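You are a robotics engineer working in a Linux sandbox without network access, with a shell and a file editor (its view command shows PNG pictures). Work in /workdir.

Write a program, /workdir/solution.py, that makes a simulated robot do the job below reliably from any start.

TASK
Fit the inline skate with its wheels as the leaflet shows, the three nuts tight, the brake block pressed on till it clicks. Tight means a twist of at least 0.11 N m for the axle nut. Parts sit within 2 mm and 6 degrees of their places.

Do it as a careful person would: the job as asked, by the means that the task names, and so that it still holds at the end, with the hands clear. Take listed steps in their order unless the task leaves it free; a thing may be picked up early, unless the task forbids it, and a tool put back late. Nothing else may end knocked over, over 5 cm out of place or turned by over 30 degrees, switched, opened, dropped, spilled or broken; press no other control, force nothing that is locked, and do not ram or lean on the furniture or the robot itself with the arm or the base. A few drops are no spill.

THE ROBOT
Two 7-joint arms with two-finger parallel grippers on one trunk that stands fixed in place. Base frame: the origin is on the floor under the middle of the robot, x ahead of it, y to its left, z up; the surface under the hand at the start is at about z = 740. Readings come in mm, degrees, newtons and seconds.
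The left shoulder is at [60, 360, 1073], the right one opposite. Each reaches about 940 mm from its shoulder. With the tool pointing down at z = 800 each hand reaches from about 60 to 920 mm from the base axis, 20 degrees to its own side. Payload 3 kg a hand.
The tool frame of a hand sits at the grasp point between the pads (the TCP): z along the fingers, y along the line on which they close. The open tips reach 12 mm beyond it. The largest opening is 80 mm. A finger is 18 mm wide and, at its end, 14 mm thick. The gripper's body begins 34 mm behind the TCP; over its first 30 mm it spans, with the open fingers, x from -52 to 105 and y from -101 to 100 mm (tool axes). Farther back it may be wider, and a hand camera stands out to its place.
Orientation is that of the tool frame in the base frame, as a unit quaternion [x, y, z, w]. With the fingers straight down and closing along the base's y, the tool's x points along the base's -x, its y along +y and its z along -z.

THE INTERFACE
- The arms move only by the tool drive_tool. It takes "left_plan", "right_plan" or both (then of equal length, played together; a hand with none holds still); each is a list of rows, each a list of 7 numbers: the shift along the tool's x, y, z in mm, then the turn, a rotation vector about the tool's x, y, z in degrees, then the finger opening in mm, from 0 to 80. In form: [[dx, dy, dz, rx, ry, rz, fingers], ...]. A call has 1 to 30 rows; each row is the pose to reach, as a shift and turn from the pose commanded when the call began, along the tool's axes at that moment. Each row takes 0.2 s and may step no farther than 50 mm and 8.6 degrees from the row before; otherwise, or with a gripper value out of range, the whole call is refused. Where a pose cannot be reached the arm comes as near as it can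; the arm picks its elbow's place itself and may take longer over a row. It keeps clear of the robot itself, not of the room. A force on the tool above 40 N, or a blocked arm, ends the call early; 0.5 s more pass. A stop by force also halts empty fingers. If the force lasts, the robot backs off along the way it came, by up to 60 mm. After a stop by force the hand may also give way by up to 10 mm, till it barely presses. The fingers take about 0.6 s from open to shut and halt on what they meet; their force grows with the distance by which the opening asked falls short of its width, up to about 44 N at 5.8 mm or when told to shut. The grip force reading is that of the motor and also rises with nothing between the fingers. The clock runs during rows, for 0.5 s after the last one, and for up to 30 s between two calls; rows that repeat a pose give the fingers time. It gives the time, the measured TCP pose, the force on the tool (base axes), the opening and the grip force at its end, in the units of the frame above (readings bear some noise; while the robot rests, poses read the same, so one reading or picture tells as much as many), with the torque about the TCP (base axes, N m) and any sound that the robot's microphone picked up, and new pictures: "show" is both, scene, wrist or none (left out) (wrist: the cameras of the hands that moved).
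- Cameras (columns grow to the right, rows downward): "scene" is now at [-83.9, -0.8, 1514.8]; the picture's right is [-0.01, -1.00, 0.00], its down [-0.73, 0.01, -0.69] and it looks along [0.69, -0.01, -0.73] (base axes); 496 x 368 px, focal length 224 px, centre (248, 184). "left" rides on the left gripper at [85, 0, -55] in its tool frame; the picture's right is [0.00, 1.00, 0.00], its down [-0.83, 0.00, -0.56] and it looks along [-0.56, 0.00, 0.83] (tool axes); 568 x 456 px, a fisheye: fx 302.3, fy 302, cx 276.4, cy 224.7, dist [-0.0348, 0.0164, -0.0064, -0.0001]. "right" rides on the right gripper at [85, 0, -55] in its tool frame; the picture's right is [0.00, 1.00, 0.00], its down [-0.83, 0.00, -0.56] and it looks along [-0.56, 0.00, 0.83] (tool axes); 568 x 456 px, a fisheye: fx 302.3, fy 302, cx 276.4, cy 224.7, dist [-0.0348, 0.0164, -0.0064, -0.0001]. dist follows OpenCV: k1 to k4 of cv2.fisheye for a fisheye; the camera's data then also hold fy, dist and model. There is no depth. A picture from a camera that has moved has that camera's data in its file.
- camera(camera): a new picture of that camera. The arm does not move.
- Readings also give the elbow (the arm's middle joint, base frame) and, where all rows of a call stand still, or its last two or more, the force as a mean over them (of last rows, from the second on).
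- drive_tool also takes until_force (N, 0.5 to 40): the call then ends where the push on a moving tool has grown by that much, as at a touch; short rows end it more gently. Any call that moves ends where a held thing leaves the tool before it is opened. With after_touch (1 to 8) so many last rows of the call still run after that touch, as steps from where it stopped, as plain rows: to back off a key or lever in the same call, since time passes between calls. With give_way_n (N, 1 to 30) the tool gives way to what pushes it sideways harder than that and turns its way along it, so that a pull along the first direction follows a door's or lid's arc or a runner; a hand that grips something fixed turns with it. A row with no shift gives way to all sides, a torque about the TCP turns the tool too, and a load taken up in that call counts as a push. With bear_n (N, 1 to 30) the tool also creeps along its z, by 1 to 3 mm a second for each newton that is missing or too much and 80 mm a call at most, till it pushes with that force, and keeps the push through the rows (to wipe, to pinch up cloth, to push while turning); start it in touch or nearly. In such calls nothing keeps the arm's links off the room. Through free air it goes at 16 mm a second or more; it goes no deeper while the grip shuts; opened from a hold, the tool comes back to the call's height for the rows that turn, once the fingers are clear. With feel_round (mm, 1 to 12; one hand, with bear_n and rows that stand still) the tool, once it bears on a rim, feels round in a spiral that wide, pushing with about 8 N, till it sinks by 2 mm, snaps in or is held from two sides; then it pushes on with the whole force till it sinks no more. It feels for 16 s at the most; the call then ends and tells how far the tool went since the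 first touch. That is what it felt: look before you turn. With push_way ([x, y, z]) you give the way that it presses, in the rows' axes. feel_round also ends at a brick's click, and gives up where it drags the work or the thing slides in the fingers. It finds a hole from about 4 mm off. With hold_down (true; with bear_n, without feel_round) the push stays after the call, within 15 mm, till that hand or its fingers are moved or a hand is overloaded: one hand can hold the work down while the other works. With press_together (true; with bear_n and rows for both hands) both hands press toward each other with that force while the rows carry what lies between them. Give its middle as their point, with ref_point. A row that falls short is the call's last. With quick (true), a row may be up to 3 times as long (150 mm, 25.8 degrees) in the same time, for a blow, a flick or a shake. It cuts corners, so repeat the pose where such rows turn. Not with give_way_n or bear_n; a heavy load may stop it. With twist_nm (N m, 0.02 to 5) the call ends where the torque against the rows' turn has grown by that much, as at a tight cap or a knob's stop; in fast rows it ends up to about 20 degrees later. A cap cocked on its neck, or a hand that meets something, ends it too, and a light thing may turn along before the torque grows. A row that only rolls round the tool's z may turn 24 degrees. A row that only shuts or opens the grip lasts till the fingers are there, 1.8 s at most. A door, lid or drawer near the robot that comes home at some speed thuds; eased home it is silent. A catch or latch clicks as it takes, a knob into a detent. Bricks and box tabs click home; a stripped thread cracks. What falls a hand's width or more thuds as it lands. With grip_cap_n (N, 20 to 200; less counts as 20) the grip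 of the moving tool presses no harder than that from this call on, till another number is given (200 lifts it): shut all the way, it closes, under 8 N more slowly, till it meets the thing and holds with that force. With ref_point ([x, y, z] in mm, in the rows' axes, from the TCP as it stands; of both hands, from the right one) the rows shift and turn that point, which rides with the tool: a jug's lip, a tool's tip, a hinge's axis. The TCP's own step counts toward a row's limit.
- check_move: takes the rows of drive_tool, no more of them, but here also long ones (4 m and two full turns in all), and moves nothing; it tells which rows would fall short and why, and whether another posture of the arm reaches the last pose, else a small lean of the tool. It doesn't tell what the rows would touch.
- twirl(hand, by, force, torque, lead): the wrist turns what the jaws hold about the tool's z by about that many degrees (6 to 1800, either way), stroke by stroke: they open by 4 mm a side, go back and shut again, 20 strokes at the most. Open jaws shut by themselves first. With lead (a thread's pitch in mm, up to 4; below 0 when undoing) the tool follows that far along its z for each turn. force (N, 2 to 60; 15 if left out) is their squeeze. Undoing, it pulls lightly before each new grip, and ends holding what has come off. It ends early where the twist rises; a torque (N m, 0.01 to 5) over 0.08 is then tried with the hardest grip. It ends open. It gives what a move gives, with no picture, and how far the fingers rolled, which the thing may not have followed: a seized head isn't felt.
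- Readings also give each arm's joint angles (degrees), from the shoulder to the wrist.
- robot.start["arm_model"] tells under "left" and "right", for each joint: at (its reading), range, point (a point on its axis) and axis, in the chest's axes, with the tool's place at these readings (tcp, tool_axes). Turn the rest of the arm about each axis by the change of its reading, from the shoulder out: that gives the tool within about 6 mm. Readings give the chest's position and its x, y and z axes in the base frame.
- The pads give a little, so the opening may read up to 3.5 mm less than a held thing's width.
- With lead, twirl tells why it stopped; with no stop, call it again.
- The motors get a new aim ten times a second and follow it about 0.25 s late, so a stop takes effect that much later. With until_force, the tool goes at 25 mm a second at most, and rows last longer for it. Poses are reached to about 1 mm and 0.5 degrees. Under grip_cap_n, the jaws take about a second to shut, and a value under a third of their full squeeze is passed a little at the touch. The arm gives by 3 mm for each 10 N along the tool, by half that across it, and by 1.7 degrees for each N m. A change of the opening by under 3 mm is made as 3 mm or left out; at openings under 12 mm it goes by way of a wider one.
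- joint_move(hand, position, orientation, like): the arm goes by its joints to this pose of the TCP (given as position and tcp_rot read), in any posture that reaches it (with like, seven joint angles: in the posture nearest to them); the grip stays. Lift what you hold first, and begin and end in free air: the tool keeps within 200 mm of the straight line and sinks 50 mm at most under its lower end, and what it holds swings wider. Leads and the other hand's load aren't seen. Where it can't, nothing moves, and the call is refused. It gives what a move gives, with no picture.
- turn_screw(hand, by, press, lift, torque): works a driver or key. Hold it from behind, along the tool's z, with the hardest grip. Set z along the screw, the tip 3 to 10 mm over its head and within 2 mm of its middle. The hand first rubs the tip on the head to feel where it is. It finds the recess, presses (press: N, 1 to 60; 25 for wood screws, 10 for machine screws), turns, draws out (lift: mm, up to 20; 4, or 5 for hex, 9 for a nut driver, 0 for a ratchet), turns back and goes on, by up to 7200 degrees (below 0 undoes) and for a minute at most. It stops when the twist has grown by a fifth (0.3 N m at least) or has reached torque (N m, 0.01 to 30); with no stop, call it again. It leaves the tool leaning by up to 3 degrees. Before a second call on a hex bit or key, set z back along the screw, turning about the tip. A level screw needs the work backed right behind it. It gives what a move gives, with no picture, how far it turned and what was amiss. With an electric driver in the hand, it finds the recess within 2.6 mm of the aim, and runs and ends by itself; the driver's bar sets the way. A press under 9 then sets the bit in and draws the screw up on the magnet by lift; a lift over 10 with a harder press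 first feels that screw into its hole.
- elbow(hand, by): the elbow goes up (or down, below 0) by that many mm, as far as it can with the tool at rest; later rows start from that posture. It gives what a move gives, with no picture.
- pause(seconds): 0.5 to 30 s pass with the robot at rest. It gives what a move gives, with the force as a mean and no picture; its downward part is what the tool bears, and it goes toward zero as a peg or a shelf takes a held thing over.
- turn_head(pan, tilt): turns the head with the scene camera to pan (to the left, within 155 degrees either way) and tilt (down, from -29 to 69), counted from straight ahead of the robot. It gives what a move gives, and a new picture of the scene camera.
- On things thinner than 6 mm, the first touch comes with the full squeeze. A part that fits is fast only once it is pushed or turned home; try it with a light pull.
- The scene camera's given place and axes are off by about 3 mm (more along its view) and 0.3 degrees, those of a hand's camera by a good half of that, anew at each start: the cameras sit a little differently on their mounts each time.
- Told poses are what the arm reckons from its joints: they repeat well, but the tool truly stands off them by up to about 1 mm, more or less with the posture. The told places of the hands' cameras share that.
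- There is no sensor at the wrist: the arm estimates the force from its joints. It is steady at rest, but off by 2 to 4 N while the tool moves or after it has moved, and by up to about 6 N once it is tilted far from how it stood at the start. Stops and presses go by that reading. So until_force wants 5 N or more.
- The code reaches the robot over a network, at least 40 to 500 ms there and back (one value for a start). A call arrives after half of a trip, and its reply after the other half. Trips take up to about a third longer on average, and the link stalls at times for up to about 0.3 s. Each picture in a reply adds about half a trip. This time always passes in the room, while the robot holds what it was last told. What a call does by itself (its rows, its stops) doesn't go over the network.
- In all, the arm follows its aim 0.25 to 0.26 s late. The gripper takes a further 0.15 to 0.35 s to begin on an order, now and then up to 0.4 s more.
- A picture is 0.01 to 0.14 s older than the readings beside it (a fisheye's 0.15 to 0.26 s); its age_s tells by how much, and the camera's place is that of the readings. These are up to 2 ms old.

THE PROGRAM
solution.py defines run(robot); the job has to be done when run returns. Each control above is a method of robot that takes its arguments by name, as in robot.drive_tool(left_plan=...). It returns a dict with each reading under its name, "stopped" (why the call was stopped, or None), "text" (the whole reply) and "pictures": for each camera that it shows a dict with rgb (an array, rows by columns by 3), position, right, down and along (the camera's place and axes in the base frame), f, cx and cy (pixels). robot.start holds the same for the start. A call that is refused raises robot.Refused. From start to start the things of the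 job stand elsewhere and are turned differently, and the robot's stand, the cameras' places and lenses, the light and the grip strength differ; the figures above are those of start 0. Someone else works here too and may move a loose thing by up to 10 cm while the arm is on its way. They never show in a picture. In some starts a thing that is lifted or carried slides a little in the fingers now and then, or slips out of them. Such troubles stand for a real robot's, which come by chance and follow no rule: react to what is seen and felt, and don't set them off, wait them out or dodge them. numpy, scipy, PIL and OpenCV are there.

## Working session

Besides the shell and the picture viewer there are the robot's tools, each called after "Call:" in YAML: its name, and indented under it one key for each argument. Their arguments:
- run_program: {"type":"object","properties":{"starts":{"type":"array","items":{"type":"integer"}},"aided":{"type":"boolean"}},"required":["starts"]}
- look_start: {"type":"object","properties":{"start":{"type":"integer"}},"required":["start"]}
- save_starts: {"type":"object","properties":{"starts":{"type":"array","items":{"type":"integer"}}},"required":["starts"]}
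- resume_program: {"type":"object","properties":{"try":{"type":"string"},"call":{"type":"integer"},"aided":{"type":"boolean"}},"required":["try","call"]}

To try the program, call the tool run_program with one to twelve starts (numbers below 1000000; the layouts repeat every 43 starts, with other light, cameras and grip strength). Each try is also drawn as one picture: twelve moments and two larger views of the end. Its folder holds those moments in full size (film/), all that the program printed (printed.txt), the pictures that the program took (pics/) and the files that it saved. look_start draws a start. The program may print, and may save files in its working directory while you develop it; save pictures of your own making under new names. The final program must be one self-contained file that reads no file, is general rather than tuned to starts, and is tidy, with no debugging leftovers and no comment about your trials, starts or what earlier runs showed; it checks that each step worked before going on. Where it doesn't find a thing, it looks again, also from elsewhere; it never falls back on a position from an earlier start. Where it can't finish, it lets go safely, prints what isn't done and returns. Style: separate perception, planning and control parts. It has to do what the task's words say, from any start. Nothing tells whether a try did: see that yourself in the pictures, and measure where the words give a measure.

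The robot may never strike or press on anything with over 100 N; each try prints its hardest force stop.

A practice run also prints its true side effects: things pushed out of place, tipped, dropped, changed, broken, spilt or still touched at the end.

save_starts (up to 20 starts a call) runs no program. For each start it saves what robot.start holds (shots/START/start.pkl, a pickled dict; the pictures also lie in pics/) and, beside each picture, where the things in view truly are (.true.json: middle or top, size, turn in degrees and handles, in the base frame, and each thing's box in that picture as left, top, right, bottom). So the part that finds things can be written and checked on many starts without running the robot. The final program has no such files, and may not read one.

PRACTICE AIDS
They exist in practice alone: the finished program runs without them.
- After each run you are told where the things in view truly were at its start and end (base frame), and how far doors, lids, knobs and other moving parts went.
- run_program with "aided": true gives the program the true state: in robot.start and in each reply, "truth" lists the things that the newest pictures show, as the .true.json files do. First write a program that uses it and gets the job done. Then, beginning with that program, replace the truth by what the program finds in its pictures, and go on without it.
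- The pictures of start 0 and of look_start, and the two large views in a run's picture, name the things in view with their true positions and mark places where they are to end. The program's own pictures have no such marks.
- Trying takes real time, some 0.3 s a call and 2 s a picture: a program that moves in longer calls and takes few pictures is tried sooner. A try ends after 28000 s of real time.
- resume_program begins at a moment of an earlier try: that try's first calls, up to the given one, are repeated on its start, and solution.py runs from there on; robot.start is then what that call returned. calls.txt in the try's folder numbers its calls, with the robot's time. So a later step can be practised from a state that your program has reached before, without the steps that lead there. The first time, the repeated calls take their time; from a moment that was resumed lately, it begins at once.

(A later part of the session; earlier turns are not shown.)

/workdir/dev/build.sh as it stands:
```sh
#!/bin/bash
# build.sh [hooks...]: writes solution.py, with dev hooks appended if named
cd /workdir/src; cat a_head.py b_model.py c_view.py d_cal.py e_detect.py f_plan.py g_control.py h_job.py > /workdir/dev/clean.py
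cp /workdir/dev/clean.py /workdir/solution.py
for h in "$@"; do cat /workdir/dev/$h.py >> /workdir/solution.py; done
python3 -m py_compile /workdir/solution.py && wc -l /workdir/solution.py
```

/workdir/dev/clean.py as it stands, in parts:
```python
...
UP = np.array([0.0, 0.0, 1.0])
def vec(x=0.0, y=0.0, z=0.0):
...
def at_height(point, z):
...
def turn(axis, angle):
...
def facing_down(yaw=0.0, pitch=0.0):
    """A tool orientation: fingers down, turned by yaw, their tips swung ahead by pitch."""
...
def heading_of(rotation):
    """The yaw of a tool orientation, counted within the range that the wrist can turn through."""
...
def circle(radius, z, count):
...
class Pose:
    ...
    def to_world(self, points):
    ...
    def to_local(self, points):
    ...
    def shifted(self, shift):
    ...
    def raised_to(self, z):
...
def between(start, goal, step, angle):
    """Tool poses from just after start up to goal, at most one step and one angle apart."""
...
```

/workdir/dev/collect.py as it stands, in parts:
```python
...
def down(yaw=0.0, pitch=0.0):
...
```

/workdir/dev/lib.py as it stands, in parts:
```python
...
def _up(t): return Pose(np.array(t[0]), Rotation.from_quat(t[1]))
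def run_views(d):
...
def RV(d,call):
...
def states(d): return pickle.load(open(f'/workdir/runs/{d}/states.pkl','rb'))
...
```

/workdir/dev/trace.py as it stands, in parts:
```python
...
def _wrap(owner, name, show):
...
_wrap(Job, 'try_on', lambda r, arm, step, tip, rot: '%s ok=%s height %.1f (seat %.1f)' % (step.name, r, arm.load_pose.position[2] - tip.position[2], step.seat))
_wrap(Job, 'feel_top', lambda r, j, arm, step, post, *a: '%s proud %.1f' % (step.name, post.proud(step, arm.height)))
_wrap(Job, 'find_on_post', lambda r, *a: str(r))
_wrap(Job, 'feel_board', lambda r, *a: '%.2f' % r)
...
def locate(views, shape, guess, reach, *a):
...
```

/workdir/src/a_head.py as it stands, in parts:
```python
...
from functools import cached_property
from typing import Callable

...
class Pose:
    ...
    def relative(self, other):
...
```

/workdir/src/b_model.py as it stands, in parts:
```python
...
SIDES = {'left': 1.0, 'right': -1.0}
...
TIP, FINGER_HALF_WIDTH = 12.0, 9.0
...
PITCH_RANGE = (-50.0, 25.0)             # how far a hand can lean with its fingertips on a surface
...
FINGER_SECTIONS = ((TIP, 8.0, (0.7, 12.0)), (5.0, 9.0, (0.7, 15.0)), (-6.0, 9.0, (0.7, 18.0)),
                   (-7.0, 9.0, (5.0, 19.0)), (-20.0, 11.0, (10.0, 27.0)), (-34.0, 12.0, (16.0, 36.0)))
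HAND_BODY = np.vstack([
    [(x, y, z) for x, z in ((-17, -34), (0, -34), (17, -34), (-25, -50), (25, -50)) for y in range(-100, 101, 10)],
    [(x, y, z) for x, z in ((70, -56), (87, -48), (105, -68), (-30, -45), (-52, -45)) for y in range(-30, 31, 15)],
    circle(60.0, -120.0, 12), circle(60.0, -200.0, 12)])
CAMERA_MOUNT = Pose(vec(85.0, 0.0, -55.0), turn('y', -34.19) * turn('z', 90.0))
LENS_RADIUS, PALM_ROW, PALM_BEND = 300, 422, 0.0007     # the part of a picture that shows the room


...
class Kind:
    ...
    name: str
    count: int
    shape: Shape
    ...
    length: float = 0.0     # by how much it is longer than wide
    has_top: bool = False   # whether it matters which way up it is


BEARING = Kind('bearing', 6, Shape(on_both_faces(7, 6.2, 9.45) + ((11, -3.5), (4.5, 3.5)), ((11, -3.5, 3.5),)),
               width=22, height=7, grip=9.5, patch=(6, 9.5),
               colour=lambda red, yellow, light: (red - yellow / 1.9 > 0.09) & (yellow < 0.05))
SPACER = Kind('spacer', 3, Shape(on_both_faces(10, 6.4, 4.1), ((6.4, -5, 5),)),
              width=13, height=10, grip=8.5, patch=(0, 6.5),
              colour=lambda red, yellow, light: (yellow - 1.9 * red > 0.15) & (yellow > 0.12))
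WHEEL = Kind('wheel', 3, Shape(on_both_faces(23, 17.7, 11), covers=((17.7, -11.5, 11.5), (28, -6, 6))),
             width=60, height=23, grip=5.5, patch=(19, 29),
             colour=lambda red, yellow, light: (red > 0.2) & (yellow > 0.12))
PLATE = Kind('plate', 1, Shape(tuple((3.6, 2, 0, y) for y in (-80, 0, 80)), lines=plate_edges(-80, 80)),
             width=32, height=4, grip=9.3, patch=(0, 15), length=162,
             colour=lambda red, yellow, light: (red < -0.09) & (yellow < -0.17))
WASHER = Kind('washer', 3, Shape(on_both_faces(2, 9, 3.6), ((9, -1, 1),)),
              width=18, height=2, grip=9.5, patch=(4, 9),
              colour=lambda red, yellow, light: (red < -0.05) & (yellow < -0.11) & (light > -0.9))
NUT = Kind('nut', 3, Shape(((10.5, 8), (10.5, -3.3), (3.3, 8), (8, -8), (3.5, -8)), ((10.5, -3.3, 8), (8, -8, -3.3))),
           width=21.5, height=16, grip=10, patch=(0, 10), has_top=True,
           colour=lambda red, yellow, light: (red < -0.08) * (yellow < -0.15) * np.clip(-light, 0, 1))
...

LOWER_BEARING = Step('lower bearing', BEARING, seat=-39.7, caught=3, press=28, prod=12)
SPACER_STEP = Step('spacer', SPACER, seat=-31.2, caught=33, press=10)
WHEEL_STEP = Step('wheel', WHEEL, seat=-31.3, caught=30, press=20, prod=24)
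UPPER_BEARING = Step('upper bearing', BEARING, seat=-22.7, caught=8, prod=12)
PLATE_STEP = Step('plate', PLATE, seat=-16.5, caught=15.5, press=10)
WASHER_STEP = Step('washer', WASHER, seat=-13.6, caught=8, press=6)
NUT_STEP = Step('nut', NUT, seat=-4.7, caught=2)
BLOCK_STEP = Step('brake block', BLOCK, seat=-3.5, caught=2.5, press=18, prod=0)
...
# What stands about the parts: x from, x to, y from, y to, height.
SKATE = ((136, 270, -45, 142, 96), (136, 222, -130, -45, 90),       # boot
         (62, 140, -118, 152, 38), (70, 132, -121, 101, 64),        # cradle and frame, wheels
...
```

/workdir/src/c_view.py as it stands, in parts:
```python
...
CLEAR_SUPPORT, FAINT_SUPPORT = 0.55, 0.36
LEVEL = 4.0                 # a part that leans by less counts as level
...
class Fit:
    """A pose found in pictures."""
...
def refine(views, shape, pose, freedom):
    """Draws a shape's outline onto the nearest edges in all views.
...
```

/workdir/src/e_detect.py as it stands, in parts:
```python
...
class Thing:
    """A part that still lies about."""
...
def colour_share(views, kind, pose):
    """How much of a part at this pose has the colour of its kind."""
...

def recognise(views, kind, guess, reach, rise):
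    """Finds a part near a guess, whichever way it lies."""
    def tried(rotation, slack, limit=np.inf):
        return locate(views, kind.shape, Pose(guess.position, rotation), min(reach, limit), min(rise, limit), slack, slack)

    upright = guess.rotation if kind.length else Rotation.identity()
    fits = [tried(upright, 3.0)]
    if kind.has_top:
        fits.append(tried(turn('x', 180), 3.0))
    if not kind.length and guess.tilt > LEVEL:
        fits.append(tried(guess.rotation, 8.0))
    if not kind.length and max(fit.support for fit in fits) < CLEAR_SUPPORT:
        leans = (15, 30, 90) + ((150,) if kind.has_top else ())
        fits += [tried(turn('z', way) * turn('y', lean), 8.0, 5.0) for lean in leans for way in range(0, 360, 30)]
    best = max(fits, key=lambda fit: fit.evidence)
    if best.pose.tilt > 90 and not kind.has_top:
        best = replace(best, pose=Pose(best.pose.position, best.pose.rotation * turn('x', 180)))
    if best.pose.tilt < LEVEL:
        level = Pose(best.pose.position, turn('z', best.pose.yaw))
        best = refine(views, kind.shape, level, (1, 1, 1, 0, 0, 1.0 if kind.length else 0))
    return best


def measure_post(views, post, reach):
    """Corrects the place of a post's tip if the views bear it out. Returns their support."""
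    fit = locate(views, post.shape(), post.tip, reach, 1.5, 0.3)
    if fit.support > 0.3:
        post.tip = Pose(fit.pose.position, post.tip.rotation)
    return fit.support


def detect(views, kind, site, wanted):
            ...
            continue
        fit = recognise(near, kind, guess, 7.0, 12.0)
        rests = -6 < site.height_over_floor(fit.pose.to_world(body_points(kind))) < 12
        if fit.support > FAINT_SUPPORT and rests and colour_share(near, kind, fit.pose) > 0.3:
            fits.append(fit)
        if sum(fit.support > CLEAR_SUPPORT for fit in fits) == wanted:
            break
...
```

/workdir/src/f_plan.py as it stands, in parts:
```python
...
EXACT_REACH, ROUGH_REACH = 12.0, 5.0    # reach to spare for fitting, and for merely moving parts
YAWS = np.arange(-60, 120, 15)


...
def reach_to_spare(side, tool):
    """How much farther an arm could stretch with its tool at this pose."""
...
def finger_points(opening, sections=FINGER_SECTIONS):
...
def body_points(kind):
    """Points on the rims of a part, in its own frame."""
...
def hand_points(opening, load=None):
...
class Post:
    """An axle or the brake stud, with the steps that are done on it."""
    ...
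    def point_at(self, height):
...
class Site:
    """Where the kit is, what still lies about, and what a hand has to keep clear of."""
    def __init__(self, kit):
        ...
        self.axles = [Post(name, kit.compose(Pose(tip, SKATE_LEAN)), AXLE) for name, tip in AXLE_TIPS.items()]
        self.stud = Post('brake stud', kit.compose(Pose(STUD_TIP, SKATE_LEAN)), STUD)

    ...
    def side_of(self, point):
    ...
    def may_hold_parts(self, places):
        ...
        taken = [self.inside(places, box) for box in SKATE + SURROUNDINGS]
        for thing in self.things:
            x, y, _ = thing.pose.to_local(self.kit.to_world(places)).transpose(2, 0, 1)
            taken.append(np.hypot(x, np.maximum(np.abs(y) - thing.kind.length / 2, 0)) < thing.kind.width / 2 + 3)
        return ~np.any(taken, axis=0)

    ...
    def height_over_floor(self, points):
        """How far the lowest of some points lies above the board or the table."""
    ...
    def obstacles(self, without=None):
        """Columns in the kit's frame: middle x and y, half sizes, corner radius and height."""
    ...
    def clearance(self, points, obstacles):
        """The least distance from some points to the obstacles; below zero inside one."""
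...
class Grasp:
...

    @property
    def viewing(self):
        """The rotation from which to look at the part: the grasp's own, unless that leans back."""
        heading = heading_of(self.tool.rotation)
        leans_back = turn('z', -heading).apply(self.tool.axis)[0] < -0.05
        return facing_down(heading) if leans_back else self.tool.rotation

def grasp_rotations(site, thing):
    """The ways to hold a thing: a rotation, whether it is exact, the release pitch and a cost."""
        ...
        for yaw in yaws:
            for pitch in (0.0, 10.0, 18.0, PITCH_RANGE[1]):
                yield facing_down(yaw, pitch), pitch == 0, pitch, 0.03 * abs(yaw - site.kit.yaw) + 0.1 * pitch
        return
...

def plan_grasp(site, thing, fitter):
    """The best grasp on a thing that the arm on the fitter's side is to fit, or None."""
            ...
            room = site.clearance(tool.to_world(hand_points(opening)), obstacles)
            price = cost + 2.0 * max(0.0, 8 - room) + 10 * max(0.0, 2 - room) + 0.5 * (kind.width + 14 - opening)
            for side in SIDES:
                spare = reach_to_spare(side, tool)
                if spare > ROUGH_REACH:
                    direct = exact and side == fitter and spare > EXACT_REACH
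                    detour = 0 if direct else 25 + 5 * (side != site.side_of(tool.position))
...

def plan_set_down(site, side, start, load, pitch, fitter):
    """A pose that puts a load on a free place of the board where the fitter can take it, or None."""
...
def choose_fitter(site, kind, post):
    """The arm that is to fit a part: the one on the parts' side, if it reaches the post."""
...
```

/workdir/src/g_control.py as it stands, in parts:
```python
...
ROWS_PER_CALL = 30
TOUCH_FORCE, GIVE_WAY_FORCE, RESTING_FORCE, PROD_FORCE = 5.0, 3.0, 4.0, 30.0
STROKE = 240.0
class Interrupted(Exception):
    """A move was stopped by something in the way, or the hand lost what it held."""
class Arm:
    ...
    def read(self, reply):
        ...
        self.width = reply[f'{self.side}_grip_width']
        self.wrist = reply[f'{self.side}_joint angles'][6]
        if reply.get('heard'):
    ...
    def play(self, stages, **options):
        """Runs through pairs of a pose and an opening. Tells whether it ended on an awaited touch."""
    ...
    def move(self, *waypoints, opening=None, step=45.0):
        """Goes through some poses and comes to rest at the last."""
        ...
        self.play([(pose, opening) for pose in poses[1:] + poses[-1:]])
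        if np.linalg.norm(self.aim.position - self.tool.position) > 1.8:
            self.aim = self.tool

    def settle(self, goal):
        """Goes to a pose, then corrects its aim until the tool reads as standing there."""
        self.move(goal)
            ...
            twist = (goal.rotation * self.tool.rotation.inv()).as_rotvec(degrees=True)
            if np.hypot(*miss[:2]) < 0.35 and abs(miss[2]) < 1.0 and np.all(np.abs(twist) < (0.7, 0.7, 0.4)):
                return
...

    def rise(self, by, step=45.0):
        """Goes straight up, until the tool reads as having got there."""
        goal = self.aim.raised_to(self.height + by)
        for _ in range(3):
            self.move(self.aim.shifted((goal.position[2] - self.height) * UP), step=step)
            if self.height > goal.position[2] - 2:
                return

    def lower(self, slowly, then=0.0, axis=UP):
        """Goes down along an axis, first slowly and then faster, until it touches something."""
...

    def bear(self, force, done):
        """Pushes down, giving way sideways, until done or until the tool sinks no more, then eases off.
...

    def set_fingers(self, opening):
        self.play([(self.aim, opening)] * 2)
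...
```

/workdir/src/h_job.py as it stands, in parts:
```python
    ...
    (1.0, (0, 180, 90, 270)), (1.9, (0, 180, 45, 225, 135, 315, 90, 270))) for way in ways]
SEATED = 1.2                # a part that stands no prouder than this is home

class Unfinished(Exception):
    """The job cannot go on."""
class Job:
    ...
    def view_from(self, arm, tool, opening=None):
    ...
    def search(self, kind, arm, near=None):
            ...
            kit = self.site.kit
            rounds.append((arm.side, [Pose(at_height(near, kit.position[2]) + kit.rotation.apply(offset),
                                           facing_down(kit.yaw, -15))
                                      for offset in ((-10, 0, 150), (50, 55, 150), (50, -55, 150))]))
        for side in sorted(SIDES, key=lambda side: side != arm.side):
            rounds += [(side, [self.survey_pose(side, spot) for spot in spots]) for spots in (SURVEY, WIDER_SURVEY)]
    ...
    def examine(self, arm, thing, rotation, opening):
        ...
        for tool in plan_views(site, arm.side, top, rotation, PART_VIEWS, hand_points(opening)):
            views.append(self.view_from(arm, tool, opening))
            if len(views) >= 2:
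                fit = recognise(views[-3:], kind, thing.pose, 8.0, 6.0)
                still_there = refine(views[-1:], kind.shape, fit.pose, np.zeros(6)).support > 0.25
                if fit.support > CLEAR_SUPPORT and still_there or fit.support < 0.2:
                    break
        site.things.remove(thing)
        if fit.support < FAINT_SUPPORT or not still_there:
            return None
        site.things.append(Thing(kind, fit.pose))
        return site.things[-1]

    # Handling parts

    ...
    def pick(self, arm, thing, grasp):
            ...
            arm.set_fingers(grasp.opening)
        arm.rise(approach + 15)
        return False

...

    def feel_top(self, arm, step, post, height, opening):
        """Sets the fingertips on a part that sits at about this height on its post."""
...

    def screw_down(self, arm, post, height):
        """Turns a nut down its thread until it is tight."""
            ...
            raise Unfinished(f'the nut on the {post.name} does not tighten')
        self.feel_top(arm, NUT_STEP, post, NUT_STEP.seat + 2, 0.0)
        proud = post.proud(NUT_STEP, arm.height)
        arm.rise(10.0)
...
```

```bash
cd /workdir && python3 - <<'E'
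def sub(p,pairs):
    s=open(p).read()
    for a,b in pairs:
        if isinstance(a,tuple): a=s[s.index(a[0]):s.index(a[1],s.index(a[0]))] if a[1] else s[s.index(a[0]):]
        assert s.count(a)==1,(p,a[:60],s.count(a))
        s=s.replace(a,b)
    open(p,'w').write(s)
import inspect; open('dev/sub.py','w').write('''def sub(p,pairs):
    p='/workdir/'+p; s=open(p).read()
    for a,b in pairs:
        if isinstance(a,tuple): a=s[s.index(a[0]):s.index(a[1],s.index(a[0]))] if a[1] else s[s.index(a[0]):]
        assert s.count(a)==1,(p,a[:60],s.count(a))
        s=s.replace(a,b)
    open(p,'w').write(s)
''')
sub('src/b_model.py',[
(("HAND_BODY = ","CAMERA_MOUNT ="),'''HAND_BODY = np.vstack([
    [(x, y, z) for x, z in ((-25, -50), (-17, -34), (-6, -34), (6, -34), (17, -34), (25, -50))
     for y in range(-100, 101, 10)],
    [(x, y, z) for x, z in ((-52, -45), (-41, -45), (-30, -45), (36, -56), (47, -56), (58, -56), (70, -56),
                            (78, -52), (87, -48), (96, -58), (105, -68)) for y in range(-30, 31, 10)],
    circle(60.0, -120.0, 12), circle(60.0, -200.0, 12)])
'''),
(("SKATE = (","RAILS ="),'''SKATE = ((79, 136, -119, 147, 38), (126, 136, -85, 80, 66),         # cradle and frame, then the boot
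         (136, 290, 15, 112, 96), (136, 255, -35, 15, 96), (136, 228, -75, -35, 92),
         (136, 205, -112, -75, 88), (136, 178, -132, -112, 72))
'''),
("seat=-39.7, caught=3, press=28, prod=12","seat=-39.7, caught=8, prod=12"),
("seat=-31.3, caught=30, press=20, prod=24","seat=-31.3, caught=30, press=10, prod=24"),
])
sub('src/f_plan.py',[
("""        for thing in self.things:
            if thing is not without:
""","""        posts = self.axles + [self.stud]
        columns += [(x, y, 0, 0, 9, z) for x, y, z in self.kit.to_local([post.tip.position for post in posts])]
        fitted = [Thing(step.kind, Pose(post.point_at(step.seat), self.kit.rotation)) for post in posts
                  for step in post.done if step is not PLATE_STEP or post is self.axles[0]]
        for thing in self.things + fitted:
            if thing is not without:
"""),
("for pitch in (0.0, 10.0, 18.0, PITCH_RANGE[1]):","for pitch in (0.0, 10.0, 18.0, PITCH_RANGE[1], -15.0, -30.0, -45.0):"),
("0.03 * abs(yaw - site.kit.yaw) + 0.1 * pitch","0.03 * abs(yaw - site.kit.yaw) + 0.1 * abs(pitch)"),
("""            price = cost + 2.0 * max(0.0, 8 - room) + 10 * max(0.0, 2 - room) + 0.5 * (kind.width + 14 - opening)
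            for side in SIDES:
                spare = reach_to_spare(side, tool)
                if spare > ROUGH_REACH:
""","""            price = cost + 2.0 * max(0.0, 8 - room) + 10 * max(0.0, 2 - room) + 0.5 * (kind.width + 14 - opening)
            for side in SIDES:
                spare = reach_to_spare(side, tool)
                if spare > ROUGH_REACH and room > -1.0:
"""),
])
sub('src/g_control.py',[
("TOUCH_FORCE, GIVE_WAY_FORCE, RESTING_FORCE, PROD_FORCE = 5.0, 3.0, 4.0, 30.0","TOUCH_FORCE, GIVE_WAY_FORCE, RESTING_FORCE, BLOCKED_FORCE, PROD_FORCE = 5.0, 3.0, 4.0, 12.0, 30.0\nARM_GIVE = 18.0             # how far the arm yields under the force of a prod"),
("        self.wrist = reply","        self.force = np.linalg.norm(reply[f'{self.side}_ft_force'])\n        self.wrist = reply"),
("""        if np.linalg.norm(self.aim.position - self.tool.position) > 1.8:
            self.aim = self.tool
""","""        if np.linalg.norm(self.aim.position - self.tool.position) > 1.8:
            if self.force > BLOCKED_FORCE:
                raise Interrupted(f'the {self.side} hand met something in its way')
            self.aim = self.tool
"""),
(("    def rise(","    def lower("),'''    def rise(self, by, step=45.0):
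        """Goes straight up, until the tool reads as having got there."""
        height = self.height + by
        for _ in range(3):
            self.move(self.aim.raised_to(height), step=step)
            if self.height > height - 2:
                return

'''),
(("    def bear(","    def set_fingers"),'''    def prod(self, by, axis):
        """Pushes firmly down an axis, onto something that is expected to stop within so many mm."""
        stop, end = self.aim.shifted(-by * axis), self.aim.shifted(-(by + ARM_GIVE) * axis)
        poses = between(self.aim, stop, max(by / 10, 2.0), 8.0) + between(stop, end, 1.05, 8.0)
        self.play([(pose, self.opening) for pose in poses + [end]], until_force=PROD_FORCE)

    def bear(self, force, done):
        """Pushes down, giving way sideways, until done or until the tool sinks no more, then eases off."""
        for _ in range(6):
            before = self.height
            self.play([(self.aim, self.opening)] * 8, bear_n=force, give_way_n=GIVE_WAY_FORCE)
            if done() or before - self.height < 0.5:
                break
        self.play([(self.aim, self.opening)] * 5, bear_n=RESTING_FORCE, give_way_n=GIVE_WAY_FORCE)

'''),
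])
sub('src/h_job.py',[
(("    def feel_top(","    def screw_down"),'''    def poise(self, arm, step, post, height, opening):
        """Brings the fingertips just over a part that sits at about this height on its post."""
        above = Pose(post.point_at(height + step.kind.height / 2 + TIP + POISE), facing_down(self.site.kit.yaw))
        if arm.height < above.position[2] - 1:
            arm.rise(above.position[2] - arm.height)
        arm.move(above.raised_to(arm.aim.position[2]), above, opening=opening)
        arm.settle(above, 0.7)

    def push_home(self, arm, step, post, height):
        """Pushes a part down onto its seat with the fingertips."""
        arm.heard.clear()
        for _ in range(4):
            self.poise(arm, step, post, height, 12.0 if step.prod is None else step.prod)
            arm.prod(POISE + max(height - step.seat, 0.0), post.tip.axis)
            proud = post.proud(step, arm.height)
            height = step.seat + proud
            arm.rise(POISE)
            if arm.heard if step is BLOCK_STEP else proud < SEATED:
                return
        if proud > 1.8:
            raise Unfinished(f'the {step.name} on the {post.name} stands {proud:.1f} mm proud')

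'''),
("""        self.feel_top(arm, NUT_STEP, post, NUT_STEP.seat + 2, 0.0)
""","""        self.poise(arm, NUT_STEP, post, NUT_STEP.seat + 2, 0.0)
        arm.lower(POISE + 6)
"""),
("SEATED = 1.2 ","POISE = 5.0                 # how far over a part the fingertips wait\nSEATED = 1.2 "),
(("            rounds.append((arm.side, [Pose(at_height(near","        for side in sorted(SIDES, key=lambda side: side != arm.side)"),'''            tools = [Pose(at_height(near, kit.position[2]) + kit.rotation.apply(offset), facing_down(kit.yaw, -15))
                     for offset in ((-10, 0, 150), (50, 55, 150), (50, -55, 150))]
            rounds.append((max(SIDES, key=lambda side: (
                min(0.0, *(reach_to_spare(side, tool) for tool in tools)), side == arm.side)), tools))
'''),
(("            views.append(self.view_from(arm, tool, opening))\n            if len(views) >= 2:\n                fit = recognise","        site.things.append(Thing(kind, fit.pose))\n        return site.things[-1]\n\n    # Handling"),'''            views.append(self.view_from(arm, tool, opening))
            if len(views) >= 2:
                fit = recognise(views[-3:], kind, thing.pose, 8.0, 2.5)
                if fit.support > CLEAR_SUPPORT or fit.support < 0.25:
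                    break
        site.things.remove(thing)
        if fit.support < FAINT_SUPPORT:
            return None
'''),
])
sub('src/g_control.py',[("    def settle(self, goal):","    def settle(self, goal, within=0.35):"),("np.hypot(*miss[:2]) < 0.35 and","np.hypot(*miss[:2]) < within and"),
("np.all(np.abs(twist) < (0.7, 0.7, 0.4))","np.all(np.abs(twist) < within * vec(2, 2, 1.2))")])
sub('src/e_detect.py',[
(("def recognise(","def measure_post"),'''def recognise(views, kind, guess, reach, rise):
    """Finds a part near a guess, whichever way it lies. It has to show in every view."""
    def tried(rotation, slack, limit=np.inf):
        fit = locate(views, kind.shape, Pose(guess.position, rotation), min(reach, limit), rise, slack, slack)
        if fit.pose.tilt > 90 and not kind.has_top:
            fit = replace(fit, pose=Pose(fit.pose.position, fit.pose.rotation * turn('x', 180)))
        return fit

    def merit(fit):
        leans = LEVEL < fit.pose.tilt < 180 - LEVEL
        return (fit.support - 0.3 - 0.06 * leans) * fit.runs

    fits = [tried(turn('z', guess.yaw) if kind.length else Rotation.identity(), 3.0 if kind.length else 0.0)]
    if kind.has_top:
        fits.append(tried(turn('x', 180), 0.0))
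    if not kind.length:
        fits.append(tried(guess.rotation, 8.0))
        if max(fit.support for fit in fits) < CLEAR_SUPPORT and colour_share(views[-1:], kind, guess) > 0.2:
            leans = (15, 30, 90) + ((150,) if kind.has_top else ())
            fits += [tried(turn('z', way) * turn('y', lean), 8.0, 5.0) for lean in leans for way in range(0, 360, 30)]
    best = max(fits, key=merit)
    if best.pose.tilt < LEVEL:
        level = Pose(best.pose.position, turn('z', best.pose.yaw))
        best = refine(views, kind.shape, level, (1, 1, 1, 0, 0, 1.0 if kind.length else 0))
    single = [refine([view], kind.shape, best.pose, (0.5, 0.5, 0.5, 0, 0, 0)) for view in views]
    return best if all(fit.support > 0.2 or fit.runs < 12 for fit in single) else Fit(best.pose)


'''),
("recognise(near, kind, guess, 7.0, 12.0)","recognise(near, kind, guess, 7.0, 9.0)"),
("""        rests = -6 < site.height_over_floor(fit.pose.to_world(body_points(kind))) < 12
        if fit.support > FAINT_SUPPORT and rests and colour_share(near, kind, fit.pose) > 0.3:
            fits.append(fit)
""","""        gap = site.height_over_floor(fit.pose.to_world(body_points(kind)))
        if fit.support > FAINT_SUPPORT and -6 < gap < 14 and colour_share(near, kind, fit.pose) > 0.3:
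            fits.append(replace(fit, pose=fit.pose.shifted(-gap * UP)) if gap < 6 else fit)
"""),
])
sub('src/c_view.py',[('''
    @property
    def evidence(self):
        return (self.support - 0.3) * self.runs
''','')])
sub('dev/trace.py',[(("_wrap(Job, 'feel_top'","_wrap(Job, 'find_on_post'"),"_wrap(Post, 'proud', lambda r, p, step, h: '%s %.1f' % (step.name, r))\n")])
E
dev/build.sh; cat > /tmp/t.py <<'E'
exec(open('/workdir/dev/lib.py').read())
site=Site(Pose(vec(495,10,752)))
for a in site.axles: a.done+= [LOWER_BEARING,SPACER_STEP,WHEEL_STEP,UPPER_BEARING]
def show(th):
    f=choose_fitter(site,th.kind,site.axles[0]); t=time.time(); g=plan_grasp(site,th,f)
    print(th.kind.name,site.kit.to_local(th.pose.position),g and (g.side,round(heading_of(g.tool.rotation)),round(180-g.tool.tilt),g.opening,bool(g.exact),float(g.release),bool(g.from_floor),round(float(g.cost),1),round(float(site.clearance(g.tool.to_world(hand_points(g.opening)),site.obstacles(th))),1)),round(time.time()-t,2))
for th in site.things[-4:]: show(th)
site.things=[t for t in site.things if t.kind in (PLATE,WASHER)]
for k in (SPACER,WASHER,NUT,WHEEL):
  for x,y in ((69-k.width/2,83),(69-k.width/2,-90),(170,122+k.width/2),(150,-142-k.width/2),(230,-100-k.width/2),(110,157+k.width/2)):
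    show(Thing(k,Pose(vec(495+x,10+y,752+k.height/2))))
# recognise on saved views
d='023_start47'
for calls,k,g in (((141,143),SPACER,(120,345,13)),((233,236),WHEEL,(219,-354,11.5))):
    rv=list(run_views(d)); cs=[c for c in rv if calls[0]-2<=c<=calls[1]][-2:]; vs=[RV(d,c) for c in cs]; kit=_up(states(d)[0]['kit'])
    t=time.time(); f=recognise(vs,k,Pose(kit.to_world(vec(*g))),8,2.5); print(cs,kit.to_local(f.pose.position),f.pose.tilt,f.support,time.time()-t)
d='023_start50'
for calls,k,g in (((384,387),SPACER,(60,83,4.5)),((249,252),SPACER,(15,150,5))):
    rv=list(run_views(d)); cs=[c for c in rv if c<=calls[1]][-2:]; vs=[RV(d,c) for c in cs]; kit=_up(states(d)[0]['kit'])
    t=time.time(); f=recognise(vs,k,Pose(kit.to_world(vec(*g))),8,2.5); print(cs,kit.to_local(f.pose.position),f.pose.tilt,f.support,time.time()-t)
E
python3 /tmp/t.py
```

```text
1506 /workdir/solution.py
washer [180. 215.  13.] ('left', -45, 0, 32, True, 0.0, False, 1.5, 11.2) 0.52
washer [180. 280.  13.] ('left', 0, 0, 32, True, 0.0, False, 0.1, 25.2) 0.52
washer [180. 345.  13.] ('left', 30, 0, 32, True, 0.0, False, 1.0, 20.0) 0.5
plate [ 0.  0. 12.] None 0.02
spacer [62.5 83.   5. ] ('left', -15, 25, 21, False, 25.0, False, 42.5, 2.2) 0.43
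spacer [ 62.5 -90.    5. ] ('right', 0, 25, 27, False, 25.0, False, 38.5, 2.5) 0.41
spacer [170.  128.5   5. ] ('left', 75, 45, 27, False, -45.0, False, 43.8, 2.0) 0.42
spacer [ 150.  -148.5    5. ] ('right', 90, 25, 27, False, 25.0, False, 41.5, 2.4) 0.43
spacer [ 230.  -106.5    5. ] ('right', -45, 30, 27, False, -30.0, False, 36.2, 4.9) 0.44
spacer [110.  163.5   5. ] ('left', 90, 45, 27, False, -45.0, False, 32.3, 8.4) 0.44
washer [60. 83.  1.] None 0.08
washer [ 60. -90.   1.] None 0.07
washer [170. 131.   1.] None 0.07
washer [ 150. -151.    1.] None 0.08
washer [ 230. -109.    1.] None 0.08
washer [110. 166.   1.] None 0.08
nut [58.25 83.    8.  ] ('left', -15, 25, 35.5, False, 25.0, False, 33.6, 5.2) 0.43
nut [ 58.25 -90.     8.  ] ('right', 0, 25, 35.5, False, 25.0, False, 27.6, 8.8) 0.43
nut [170.   132.75   8.  ] ('left', 90, 30, 29.5, False, -30.0, False, 66.8, 0.2) 0.44
nut [ 150.   -152.75    8.  ] ('right', 90, 25, 35.5, False, 25.0, False, 31.2, 7.5) 0.43
nut [ 230.   -110.75    8.  ] ('right', -45, 30, 35.5, False, -30.0, False, 33.6, 6.2) 0.43
nut [110.   167.75   8.  ] ('left', 90, 30, 35.5, False, -30.0, False, 30.8, 11.0) 0.46
wheel [39.  83.  11.5] ('left', 0, 18, 74, False, 18.0, False, 26.9, 8.3) 0.43
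wheel [ 39.  -90.   11.5] ('right', 0, 18, 74, False, 18.0, False, 26.9, 8.3) 0.43
wheel [170.  152.   11.5] ('left', 75, 30, 74, False, -30.0, False, 37.8, 4.3) 0.44
wheel [ 150.  -172.    11.5] ('right', 75, 25, 74, False, 25.0, False, 29.8, 12.3) 0.43
wheel [ 230.  -130.    11.5] ('right', -45, 30, 74, False, -30.0, False, 29.9, 9.3) 0.43
wheel [110.  187.   11.5] ('left', -60, 0, 74, True, 0.0, False, 2.4, 7.8) 0.43
[140, 143] [121.17 344.82  11.35] 0.0 0.5323598824623704 0.42635416984558105
[234, 236] [ 222.04 -353.24   12.1 ] 0.0 0.0 0.7322413921356201
[384, 387] [60.43 82.81  4.55] 0.0 0.543466734817276 0.262420654296875
[249, 252] [ 12.28 148.55   6.53] 0.0 0.0 0.44648051261901855
```

```bash
cd /workdir && python3 - <<'E'
exec(open('dev/sub.py').read())
sub('src/f_plan.py',[
(("def plan_grasp(","def plan_set_down"),'''def grasp_poses(thing, rotation):
    """Where the tool may go to hold a thing: pairs of its pose and the point of the pads that has to reach down."""
    kind, middle = thing.kind, thing.pose.position
    if thing.pose.tilt > LEVEL:
        yield Pose(middle - rotation.apply(5 * UP), rotation), TIP * UP
    elif not kind.is_flat:
        yield Pose(middle - rotation.apply(kind.grip * UP), rotation), TIP * UP
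    else:
        corner = vec(-FINGER_SECTIONS[0][1] * np.sign(rotation.apply(vec(1.0))[2].round(2)), 0, TIP)
        for along in PLATE_HOLDS if kind.length else (0.0,):
            place = thing.pose.to_world(vec(0, along, kind.grip - TIP))
            yield Pose(place - rotation.apply(corner), rotation), corner


def plan_grasp(site, thing, fitter):
    """The best grasp on a thing that the arm on the fitter's side is to fit, or None."""
    kind, obstacles, grasps = thing.kind, site.obstacles(without=thing), []
    for rotation, exact, release, cost in grasp_rotations(site, thing):
        for (wanted, pad), opening in product(grasp_poses(thing, rotation), (kind.width + 14, kind.width + 8)):
            gap = site.height_over_floor(wanted.to_world(finger_points(opening, FINGER_SECTIONS[:1])))
            tool = wanted.shifted(UP * max(0.0, 1.0 - gap))
            highest_pad = tool.to_world(pad)[2] + 0.5 * kind.width * abs(rotation.apply(vec(y=1))[2])
            room = site.clearance(tool.to_world(hand_points(opening)), obstacles)
            if highest_pad > thing.pose.position[2] + max(kind.height / 2 - 3, 0.5) or room < -1.0:
                continue
            price = (cost + 2.0 * max(0.0, 8 - room) + 10 * max(0.0, 2 - room) + 0.5 * (kind.width + 14 - opening)
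                     + 20 * sum(tool.is_near(failed, 8.0, 12.0) for failed in site.failed_grasps))
            for side in SIDES:
                spare = reach_to_spare(side, tool)
                if spare > ROUGH_REACH:
                    direct = exact and side == fitter and spare > EXACT_REACH
                    detour = 0 if direct else 25 + 5 * (side != site.side_of(tool.position))
                    grasps.append(Grasp(side, tool, opening, direct, release, gap < 1 and kind.is_flat,
                                        price + detour + 20 / spare))
    return min(grasps, key=lambda grasp: grasp.cost, default=None)


'''),
("        self.stud = Post(","        self.failed_grasps = []\n        self.stud = Post("),
("YAWS = np.arange(-60, 120, 15)","YAWS = np.arange(-60, 120, 15)\nPLATE_HOLDS = (0.0, 25.0, -25.0)        # where along its length the plate may be held"),
])
sub('src/a_head.py',[("from typing import","from itertools import product\nfrom typing import"),
("    @property\n    def axis(self):",'''    def is_near(self, other, distance, angle):
        step = self.relative(other)
        return np.linalg.norm(step.position) < distance and np.degrees(step.rotation.magnitude()) < angle

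    @property
    def axis(self):''')])
sub('src/b_model.py',[("    has_top: bool = False   # whether it matters which way up it is\n",'''    has_top: bool = False   # whether it matters which way up it is

    @property
    def is_flat(self):
        return self.height < 5
'''),("seat=-16.5, caught=15.5, press=10","seat=-16.5, caught=10, press=10")])
sub('src/h_job.py',[("        arm.rise(approach + 15)\n        return False","        self.site.failed_grasps.append(grasp.tool)\n        arm.rise(approach + 15)\n        return False")])
E
dev/build.sh trace; python3 /tmp/t.py | grep -E "plate|washer"
```

```text
1639 /workdir/solution.py
washer [180. 215.  13.] ('left', -45, 0, 32, True, 0.0, False, 1.5, 11.2) 0.53
washer [180. 280.  13.] ('left', 0, 0, 32, True, 0.0, False, 0.1, 25.2) 0.54
washer [180. 345.  13.] ('left', 30, 0, 32, True, 0.0, False, 1.0, 20.0) 0.53
plate [ 0.  0. 12.] ('right', 90, 7, 46, True, 0.0, False, 8.6, 3.7) 0.06
washer [60. 83.  1.] None 0.46
washer [ 60. -90.   1.] ('right', 0, 25, 32, False, 25.0, True, 52.7, 0.9) 0.47
washer [170. 131.   1.] ('left', 75, 45, 26, False, -45.0, True, 51.7, 1.6) 0.48
washer [ 150. -151.    1.] ('right', 90, 25, 32, False, 25.0, True, 49.9, 1.4) 0.49
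washer [ 230. -109.    1.] ('right', -45, 30, 32, False, -30.0, True, 42.7, 1.9) 0.45
washer [110. 166.   1.] ('left', 90, 45, 32, False, -45.0, True, 32.9, 7.7) 0.45
```

Call:
run_program:
  starts: [43,44,47,50,53,58]
  aided: true

```text
start 43: the program ran to its end; ended at 735 s after 475 calls; force stops 0; side effects: none; picture: runs/024_start43/film.png
truly, at the start (base frame, mm): wheel bearing middle [495.0, 225.0, 763.0], turned -90.0 degrees; wheel bearing middle [555.0, 225.0, 763.0], turned -90.0 degrees; bearing spacer middle [615.0, 225.0, 765.0], turned -90.0 degrees; skate wheel middle [726.0, -209.0, 764.0], turned 179.0 degrees; axle washer middle [675.0, 225.0, 765.0], turned -90.0 degrees; wheel bearing middle [495.0, 290.0, 763.0], turned -90.0 degrees; wheel bearing middle [555.0, 290.0, 763.0], turned -90.0 degrees; bearing spacer middle [615.0, 290.0, 765.0], turned -90.0 degrees; skate wheel middle [725.0, -290.0, 764.0], turned -90.0 degrees; axle washer middle [675.0, 290.0, 765.0], turned -90.0 degrees; wheel bearing middle [495.0, 355.0, 763.0], turned -90.0 degrees; wheel bearing middle [555.0, 355.0, 763.0], turned -90.0 degrees; bearing spacer middle [615.0, 355.0, 765.0], turned -90.0 degrees; skate wheel middle [610.0, -358.0, 764.0], turned -125.0 degrees; axle washer middle [675.0, 355.0, 765.0], turned -90.0 degrees; frame plate middle [495.0, 10.0, 764.0], turned -90.0 degrees
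truly, at the end (base frame, mm): skate wheel middle [597.0, 79.0, 802.0], turned -167.0 degrees; axle washer middle [675.0, 225.0, 765.0], turned -90.0 degrees; skate wheel middle [597.0, -81.0, 802.0], turned -45.0 degrees; axle washer middle [596.0, -1.0, 819.0], turned -90.0 degrees; skate wheel middle [596.0, -1.0, 802.0], turned -125.0 degrees; axle washer middle [675.0, 355.0, 765.0], turned -90.0 degrees; frame plate middle [597.0, -1.0, 816.0], turned -90.0 degrees; axle nut middle [469.0, -311.0, 760.0], turned -97.0 degrees; axle nut middle [623.0, -286.0, 760.0], turned 18.0 degrees; axle nut middle [595.0, -243.0, 760.0], turned 64.0 degrees; brake block middle [706.0, -424.0, 764.0], turned -40.0 degrees; blue football shirt middle [816.0, 550.0, 782.0], its own corners (two of the hem, then the upper outer ends) [[752.0, 557.0, 746.0], [831.0, 574.0, 745.0], [844.0, 476.0, 770.0], [761.0, 601.0, 745.0]], the middle of its top edge [909.0, 490.0, 746.0], 15% lying open
Stopped, as the washer on the middle axle stands 1.9 mm proud.
Not done: washer on the middle axle, washer on the toe axle, washer on the heel axle, nut on the middle axle, nut on the toe axle, nut on the heel axle, brake b
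calls 475 robot time 734.6 real min 19.1

start 44: the program ran to its end; ended at 1330 s after 709 calls; force stops 0; side effects: none; picture: runs/024_start44/film.png
truly, at the start (base frame, mm): wheel bearing middle [495.0, 225.0, 763.0], turned -90.0 degrees; wheel bearing middle [555.0, 225.0, 763.0], turned -90.0 degrees; bearing spacer middle [615.0, 225.0, 765.0], turned -90.0 degrees; skate wheel middle [459.0, -184.0, 764.0], turned 155.0 degrees; axle washer middle [675.0, 225.0, 765.0], turned -90.0 degrees; wheel bearing middle [495.0, 290.0, 763.0], turned -90.0 degrees; wheel bearing middle [555.0, 290.0, 763.0], turned -90.0 degrees; bearing spacer middle [615.0, 290.0, 765.0], turned -90.0 degrees; skate wheel middle [588.0, -302.0, 764.0], turned 110.0 degrees; axle washer middle [675.0, 290.0, 765.0], turned -90.0 degrees; wheel bearing middle [495.0, 355.0, 763.0], turned -90.0 degrees; wheel bearing middle [555.0, 355.0, 763.0], turned -90.0 degrees; bearing spacer middle [615.0, 355.0, 765.0], turned -90.0 degrees; skate wheel middle [548.0, -389.0, 764.0], turned 10.0 degrees; axle washer middle [675.0, 355.0, 765.0], turned -90.0 degrees; frame plate middle [495.0, 10.0, 764.0], turned -90.0 degrees
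truly, at the end (base frame, mm): skate wheel middle [596.0, -3.0, 802.0], turned 156.0 degrees; axle washer middle [596.0, 77.0, 820.0], turned -45.0 degrees; skate wheel middle [596.0, 77.0, 802.0], turned 107.0 degrees; axle washer middle [596.0, -3.0, 820.0], turned -109.0 degrees; skate wheel middle [596.0, -82.0, 802.0], turned 9.0 degrees; axle washer middle [596.0, -82.0, 820.0], turned -111.0 degrees; frame plate middle [597.0, -3.0, 817.0], turned -90.0 degrees; axle nut middle [596.0, 78.0, 829.0], turned -152.0 degrees; axle nut middle [596.0, -2.0, 829.0], turned 75.0 degrees; axle nut middle [596.0, -82.0, 829.0], turned -89.0 degrees; brake block middle [592.0, 136.0, 803.0], turned 178.0 degrees; blue football shirt middle [816.0, 550.0, 782.0], its own corners (two of the hem, then the upper outer ends) [[752.0, 557.0, 746.0], [831.0, 574.0, 745.0], [844.0, 476.0, 770.0], [761.0, 601.0, 745.0]], the middle of its top edge [909.0, 490.0, 746.0], 15% lying open
Trying again, as the wheel slipped out of the right hand
The skate is fitted.
calls 709 robot time 1329.8 real min 48.2

start 47: the program ran to its end; ended at 69 s after 31 calls; force stops 1, the hardest at 40 N; side effects: none; picture: runs/024_start47/film.png
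truly, at the start (base frame, mm): wheel bearing middle [495.0, 175.0, 763.0], turned -90.0 degrees; wheel bearing middle [555.0, 175.0, 763.0], turned -90.0 degrees; bearing spacer middle [615.0, 175.0, 765.0], turned -90.0 degrees; skate wheel middle [441.0, -298.0, 760.0], turned -16.0 degrees; axle washer middle [675.0, 175.0, 765.0], turned -90.0 degrees; wheel bearing middle [495.0, 240.0, 763.0], turned -90.0 degrees; wheel bearing middle [555.0, 240.0, 763.0], turned -90.0 degrees; bearing spacer middle [615.0, 240.0, 765.0], turned -90.0 degrees; skate wheel middle [750.0, -275.0, 764.0], turned 36.0 degrees; axle washer middle [675.0, 240.0, 765.0], turned -90.0 degrees; wheel bearing middle [495.0, 305.0, 763.0], turned -90.0 degrees; wheel bearing middle [555.0, 305.0, 763.0], turned -90.0 degrees; bearing spacer middle [615.0, 305.0, 765.0], turned -90.0 degrees; skate wheel middle [717.0, -393.0, 764.0], turned 65.0 degrees; axle washer middle [675.0, 305.0, 765.0], turned -90.0 degrees; frame plate middle [495.0, -40.0, 764.0], turned -90.0 degrees
truly, at the end (base frame, mm): wheel bearing middle [495.0, 175.0, 763.0], turned -90.0 degrees; wheel bearing middle [555.0, 175.0, 763.0], turned -90.0 degrees; bearing spacer middle [615.0, 175.0, 765.0], turned -90.0 degrees; skate wheel middle [441.0, -298.0, 760.0], turned -16.0 degrees; axle washer middle [675.0, 175.0, 765.0], turned -90.0 degrees; wheel bearing middle [495.0, 240.0, 763.0], turned -90.0 degrees; wheel bearing middle [555.0, 240.0, 763.0], turned -90.0 degrees; bearing spacer middle [615.0, 240.0, 765.0], turned -90.0 degrees; skate wheel middle [750.0, -275.0, 764.0], turned 36.0 degrees; axle washer middle [675.0, 240.0, 765.0], turned -90.0 degrees; wheel bearing middle [495.0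, 305.0, 763.0], turned -90.0 degrees; wheel bearing middle [555.0, 305.0, 763.0], turned -90.0 degrees; bearing spacer middle [615.0, 305.0, 765.0], turned -90.0 degrees; skate wheel middle [717.0, -393.0, 764.0], turned 65.0 degrees; axle washer middle [675.0, 305.0, 765.0], turned -90.0 degrees; frame plate middle [495.0, -40.0, 764.0], turned -90.0 degrees
Stopped, as the right arm was stopped: stopped in row 12 (right hand): the force on the tool passed its limit at 40 N (the readings are from after the stop); th
Not done: lower bearing on the middle axle, lower bearing on the toe axle, lower bearing on the heel axle, spacer on the middle axle, spacer on the toe axle, sp
calls 31 robot time 68.8 real min 1.1

start 50: the program ran to its end; ended at 1076 s after 547 calls; force stops 0; side effects: none; picture: runs/024_start50/film.png
truly, at the start (base frame, mm): wheel bearing middle [645.0, 175.0, 763.0], turned -90.0 degrees; wheel bearing middle [705.0, 175.0, 763.0], turned -90.0 degrees; bearing spacer middle [765.0, 175.0, 765.0], turned -90.0 degrees; skate wheel middle [771.0, -254.0, 764.0], turned 29.0 degrees; axle washer middle [825.0, 175.0, 765.0], turned -90.0 degrees; wheel bearing middle [645.0, 240.0, 763.0], turned -90.0 degrees; wheel bearing middle [705.0, 240.0, 763.0], turned -90.0 degrees; bearing spacer middle [765.0, 240.0, 765.0], turned -90.0 degrees; skate wheel middle [818.0, -345.0, 764.0], turned -85.0 degrees; axle washer middle [825.0, 240.0, 765.0], turned -90.0 degrees; wheel bearing middle [645.0, 305.0, 763.0], turned -90.0 degrees; wheel bearing middle [705.0, 305.0, 763.0], turned -90.0 degrees; bearing spacer middle [765.0, 305.0, 765.0], turned -90.0 degrees; skate wheel middle [805.0, -435.0, 764.0], turned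 -90.0 degrees; axle washer middle [825.0, 305.0, 765.0], turned -90.0 degrees; frame plate middle [645.0, -40.0, 764.0], turned -90.0 degrees
truly, at the end (base frame, mm): skate wheel middle [747.0, 30.0, 802.0], turned -15.0 degrees; axle washer middle [825.0, 175.0, 765.0], turned -90.0 degrees; skate wheel middle [746.0, -130.0, 802.0], turned -85.0 degrees; axle washer middle [659.0, 111.0, 753.0], turned -90.0 degrees; skate wheel middle [747.0, -50.0, 802.0], turned -121.0 degrees; axle washer middle [825.0, 305.0, 765.0], turned -90.0 degrees; frame plate middle [746.0, -50.0, 817.0], turned -90.0 degrees; axle nut middle [925.0, -238.0, 760.0], turned 143.0 degrees; axle nut middle [745.0, -386.0, 760.0], turned 103.0 degrees; axle nut middle [898.0, -428.0, 760.0], turned -140.0 degrees; brake block middle [666.0, -287.0, 764.0], turned 70.0 degrees
Stopped, as no washer is to be found within reach.
Not done: washer on the middle axle, washer on the toe axle, washer on the heel axle, nut on the middle axle, nut on the toe axle, nut on the heel axle, brake b
calls 547 robot time 1075.5 real min 21.1

start 53: the program ran to its end; ended at 794 s after 521 calls; force stops 0; side effects: none; picture: runs/024_start53/film.png
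truly, at the start (base frame, mm): wheel bearing middle [595.0, 125.0, 763.0], turned -90.0 degrees; wheel bearing middle [655.0, 125.0, 763.0], turned -90.0 degrees; bearing spacer middle [715.0, 125.0, 765.0], turned -90.0 degrees; skate wheel middle [874.0, -294.0, 764.0], turned 25.0 degrees; axle washer middle [775.0, 125.0, 765.0], turned -90.0 degrees; wheel bearing middle [595.0, 190.0, 763.0], turned -90.0 degrees; wheel bearing middle [655.0, 190.0, 763.0], turned -90.0 degrees; bearing spacer middle [715.0, 190.0, 765.0], turned -90.0 degrees; skate wheel middle [843.0, -424.0, 764.0], turned -140.0 degrees; axle washer middle [775.0, 190.0, 765.0], turned -90.0 degrees; wheel bearing middle [595.0, 255.0, 763.0], turned -90.0 degrees; wheel bearing middle [655.0, 255.0, 763.0], turned -90.0 degrees; bearing spacer middle [715.0, 255.0, 765.0], turned -90.0 degrees; skate wheel middle [690.0, -436.0, 764.0], turned -82.0 degrees; axle washer middle [775.0, 255.0, 765.0], turned -90.0 degrees; frame plate middle [595.0, -90.0, 764.0], turned -90.0 degrees
truly, at the end (base frame, mm): skate wheel middle [696.0, -20.0, 802.0], turned -6.0 degrees; axle washer middle [775.0, 125.0, 765.0], turned -90.0 degrees; skate wheel middle [696.0, -180.0, 802.0], turned -140.0 degrees; axle washer middle [696.0, -100.0, 820.0], turned -90.0 degrees; skate wheel middle [697.0, -101.0, 802.0], turned -83.0 degrees; axle washer middle [775.0, 255.0, 765.0], turned -90.0 degrees; frame plate middle [697.0, -100.0, 816.0], turned -90.0 degrees; axle nut middle [569.0, -366.0, 760.0], turned -166.0 degrees; axle nut middle [846.0, -517.0, 760.0], turned -105.0 degrees; axle nut middle [607.0, -499.0, 760.0], turned 179.0 degrees; brake block middle [679.0, -349.0, 764.0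], turned 68.0 degrees
Stopped, as the washer on the middle axle stands 1.9 mm proud.
Not done: washer on the middle axle, washer on the toe axle, washer on the heel axle, nut on the middle axle, nut on the toe axle, nut on the heel axle, brake b
calls 521 robot time 793.6 real min 20.8

start 58: the program ran to its end; ended at 77 s after 45 calls; force stops 0; side effects: none; picture: runs/024_start58/film.png
truly, at the start (base frame, mm): wheel bearing middle [545.0, 175.0, 763.0], turned -90.0 degrees; wheel bearing middle [605.0, 175.0, 763.0], turned -90.0 degrees; bearing spacer middle [665.0, 175.0, 765.0], turned -90.0 degrees; skate wheel middle [804.0, -215.0, 764.0], turned 179.0 degrees; axle washer middle [725.0, 175.0, 765.0], turned -90.0 degrees; wheel bearing middle [545.0, 240.0, 763.0], turned -90.0 degrees; wheel bearing middle [605.0, 240.0, 763.0], turned -90.0 degrees; bearing spacer middle [665.0, 240.0, 765.0], turned -90.0 degrees; skate wheel middle [618.0, -285.0, 764.0], turned 10.0 degrees; axle washer middle [725.0, 240.0, 765.0], turned -90.0 degrees; wheel bearing middle [545.0, 305.0, 763.0], turned -90.0 degrees; wheel bearing middle [605.0, 305.0, 763.0], turned -90.0 degrees; bearing spacer middle [665.0, 305.0, 765.0], turned -90.0 degrees; skate wheel middle [535.0, -457.0, 764.0], turned -155.0 degrees; axle washer middle [725.0, 305.0, 765.0], turned -90.0 degrees; frame plate middle [545.0, -40.0, 764.0], turned -90.0 degrees
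truly, at the end (base frame, mm): wheel bearing middle [545.0, 175.0, 763.0], turned -90.0 degrees; wheel bearing middle [605.0, 175.0, 763.0], turned -90.0 degrees; bearing spacer middle [665.0, 175.0, 765.0], turned -90.0 degrees; skate wheel middle [804.0, -215.0, 764.0], turned 179.0 degrees; axle washer middle [725.0, 175.0, 765.0], turned -90.0 degrees; wheel bearing middle [545.0, 240.0, 763.0], turned -90.0 degrees; wheel bearing middle [605.0, 240.0, 763.0], turned -90.0 degrees; bearing spacer middle [665.0, 240.0, 765.0], turned -90.0 degrees; skate wheel middle [618.0, -285.0, 764.0], turned 10.0 degrees; axle washer middle [725.0, 240.0, 765.0], turned -90.0 degrees; wheel bearing middle [545.0, 305.0, 763.0], turned -90.0 degrees; wheel bearing middle [605.0, 305.0, 763.0], turned -90.0 degrees; bearing spacer middle [665.0, 305.0, 765.0], turned -90.0 degrees; skate wheel middle [535.0, -457.0, 764.0], turned -155.0 degrees; axle washer middle [725.0, 305.0, 765.0], turned -90.0 degrees; frame plate middle [545.0, -40.0, 764.0], turned -90.0 degrees
Stopped, as the right camera could not be calibrated.
Not done: lower bearing on the middle axle, lower bearing on the toe axle, lower bearing on the heel axle, spacer on the middle axle, spacer on the toe axle, sp
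calls 45 robot time 77.0 real min 1.3
```

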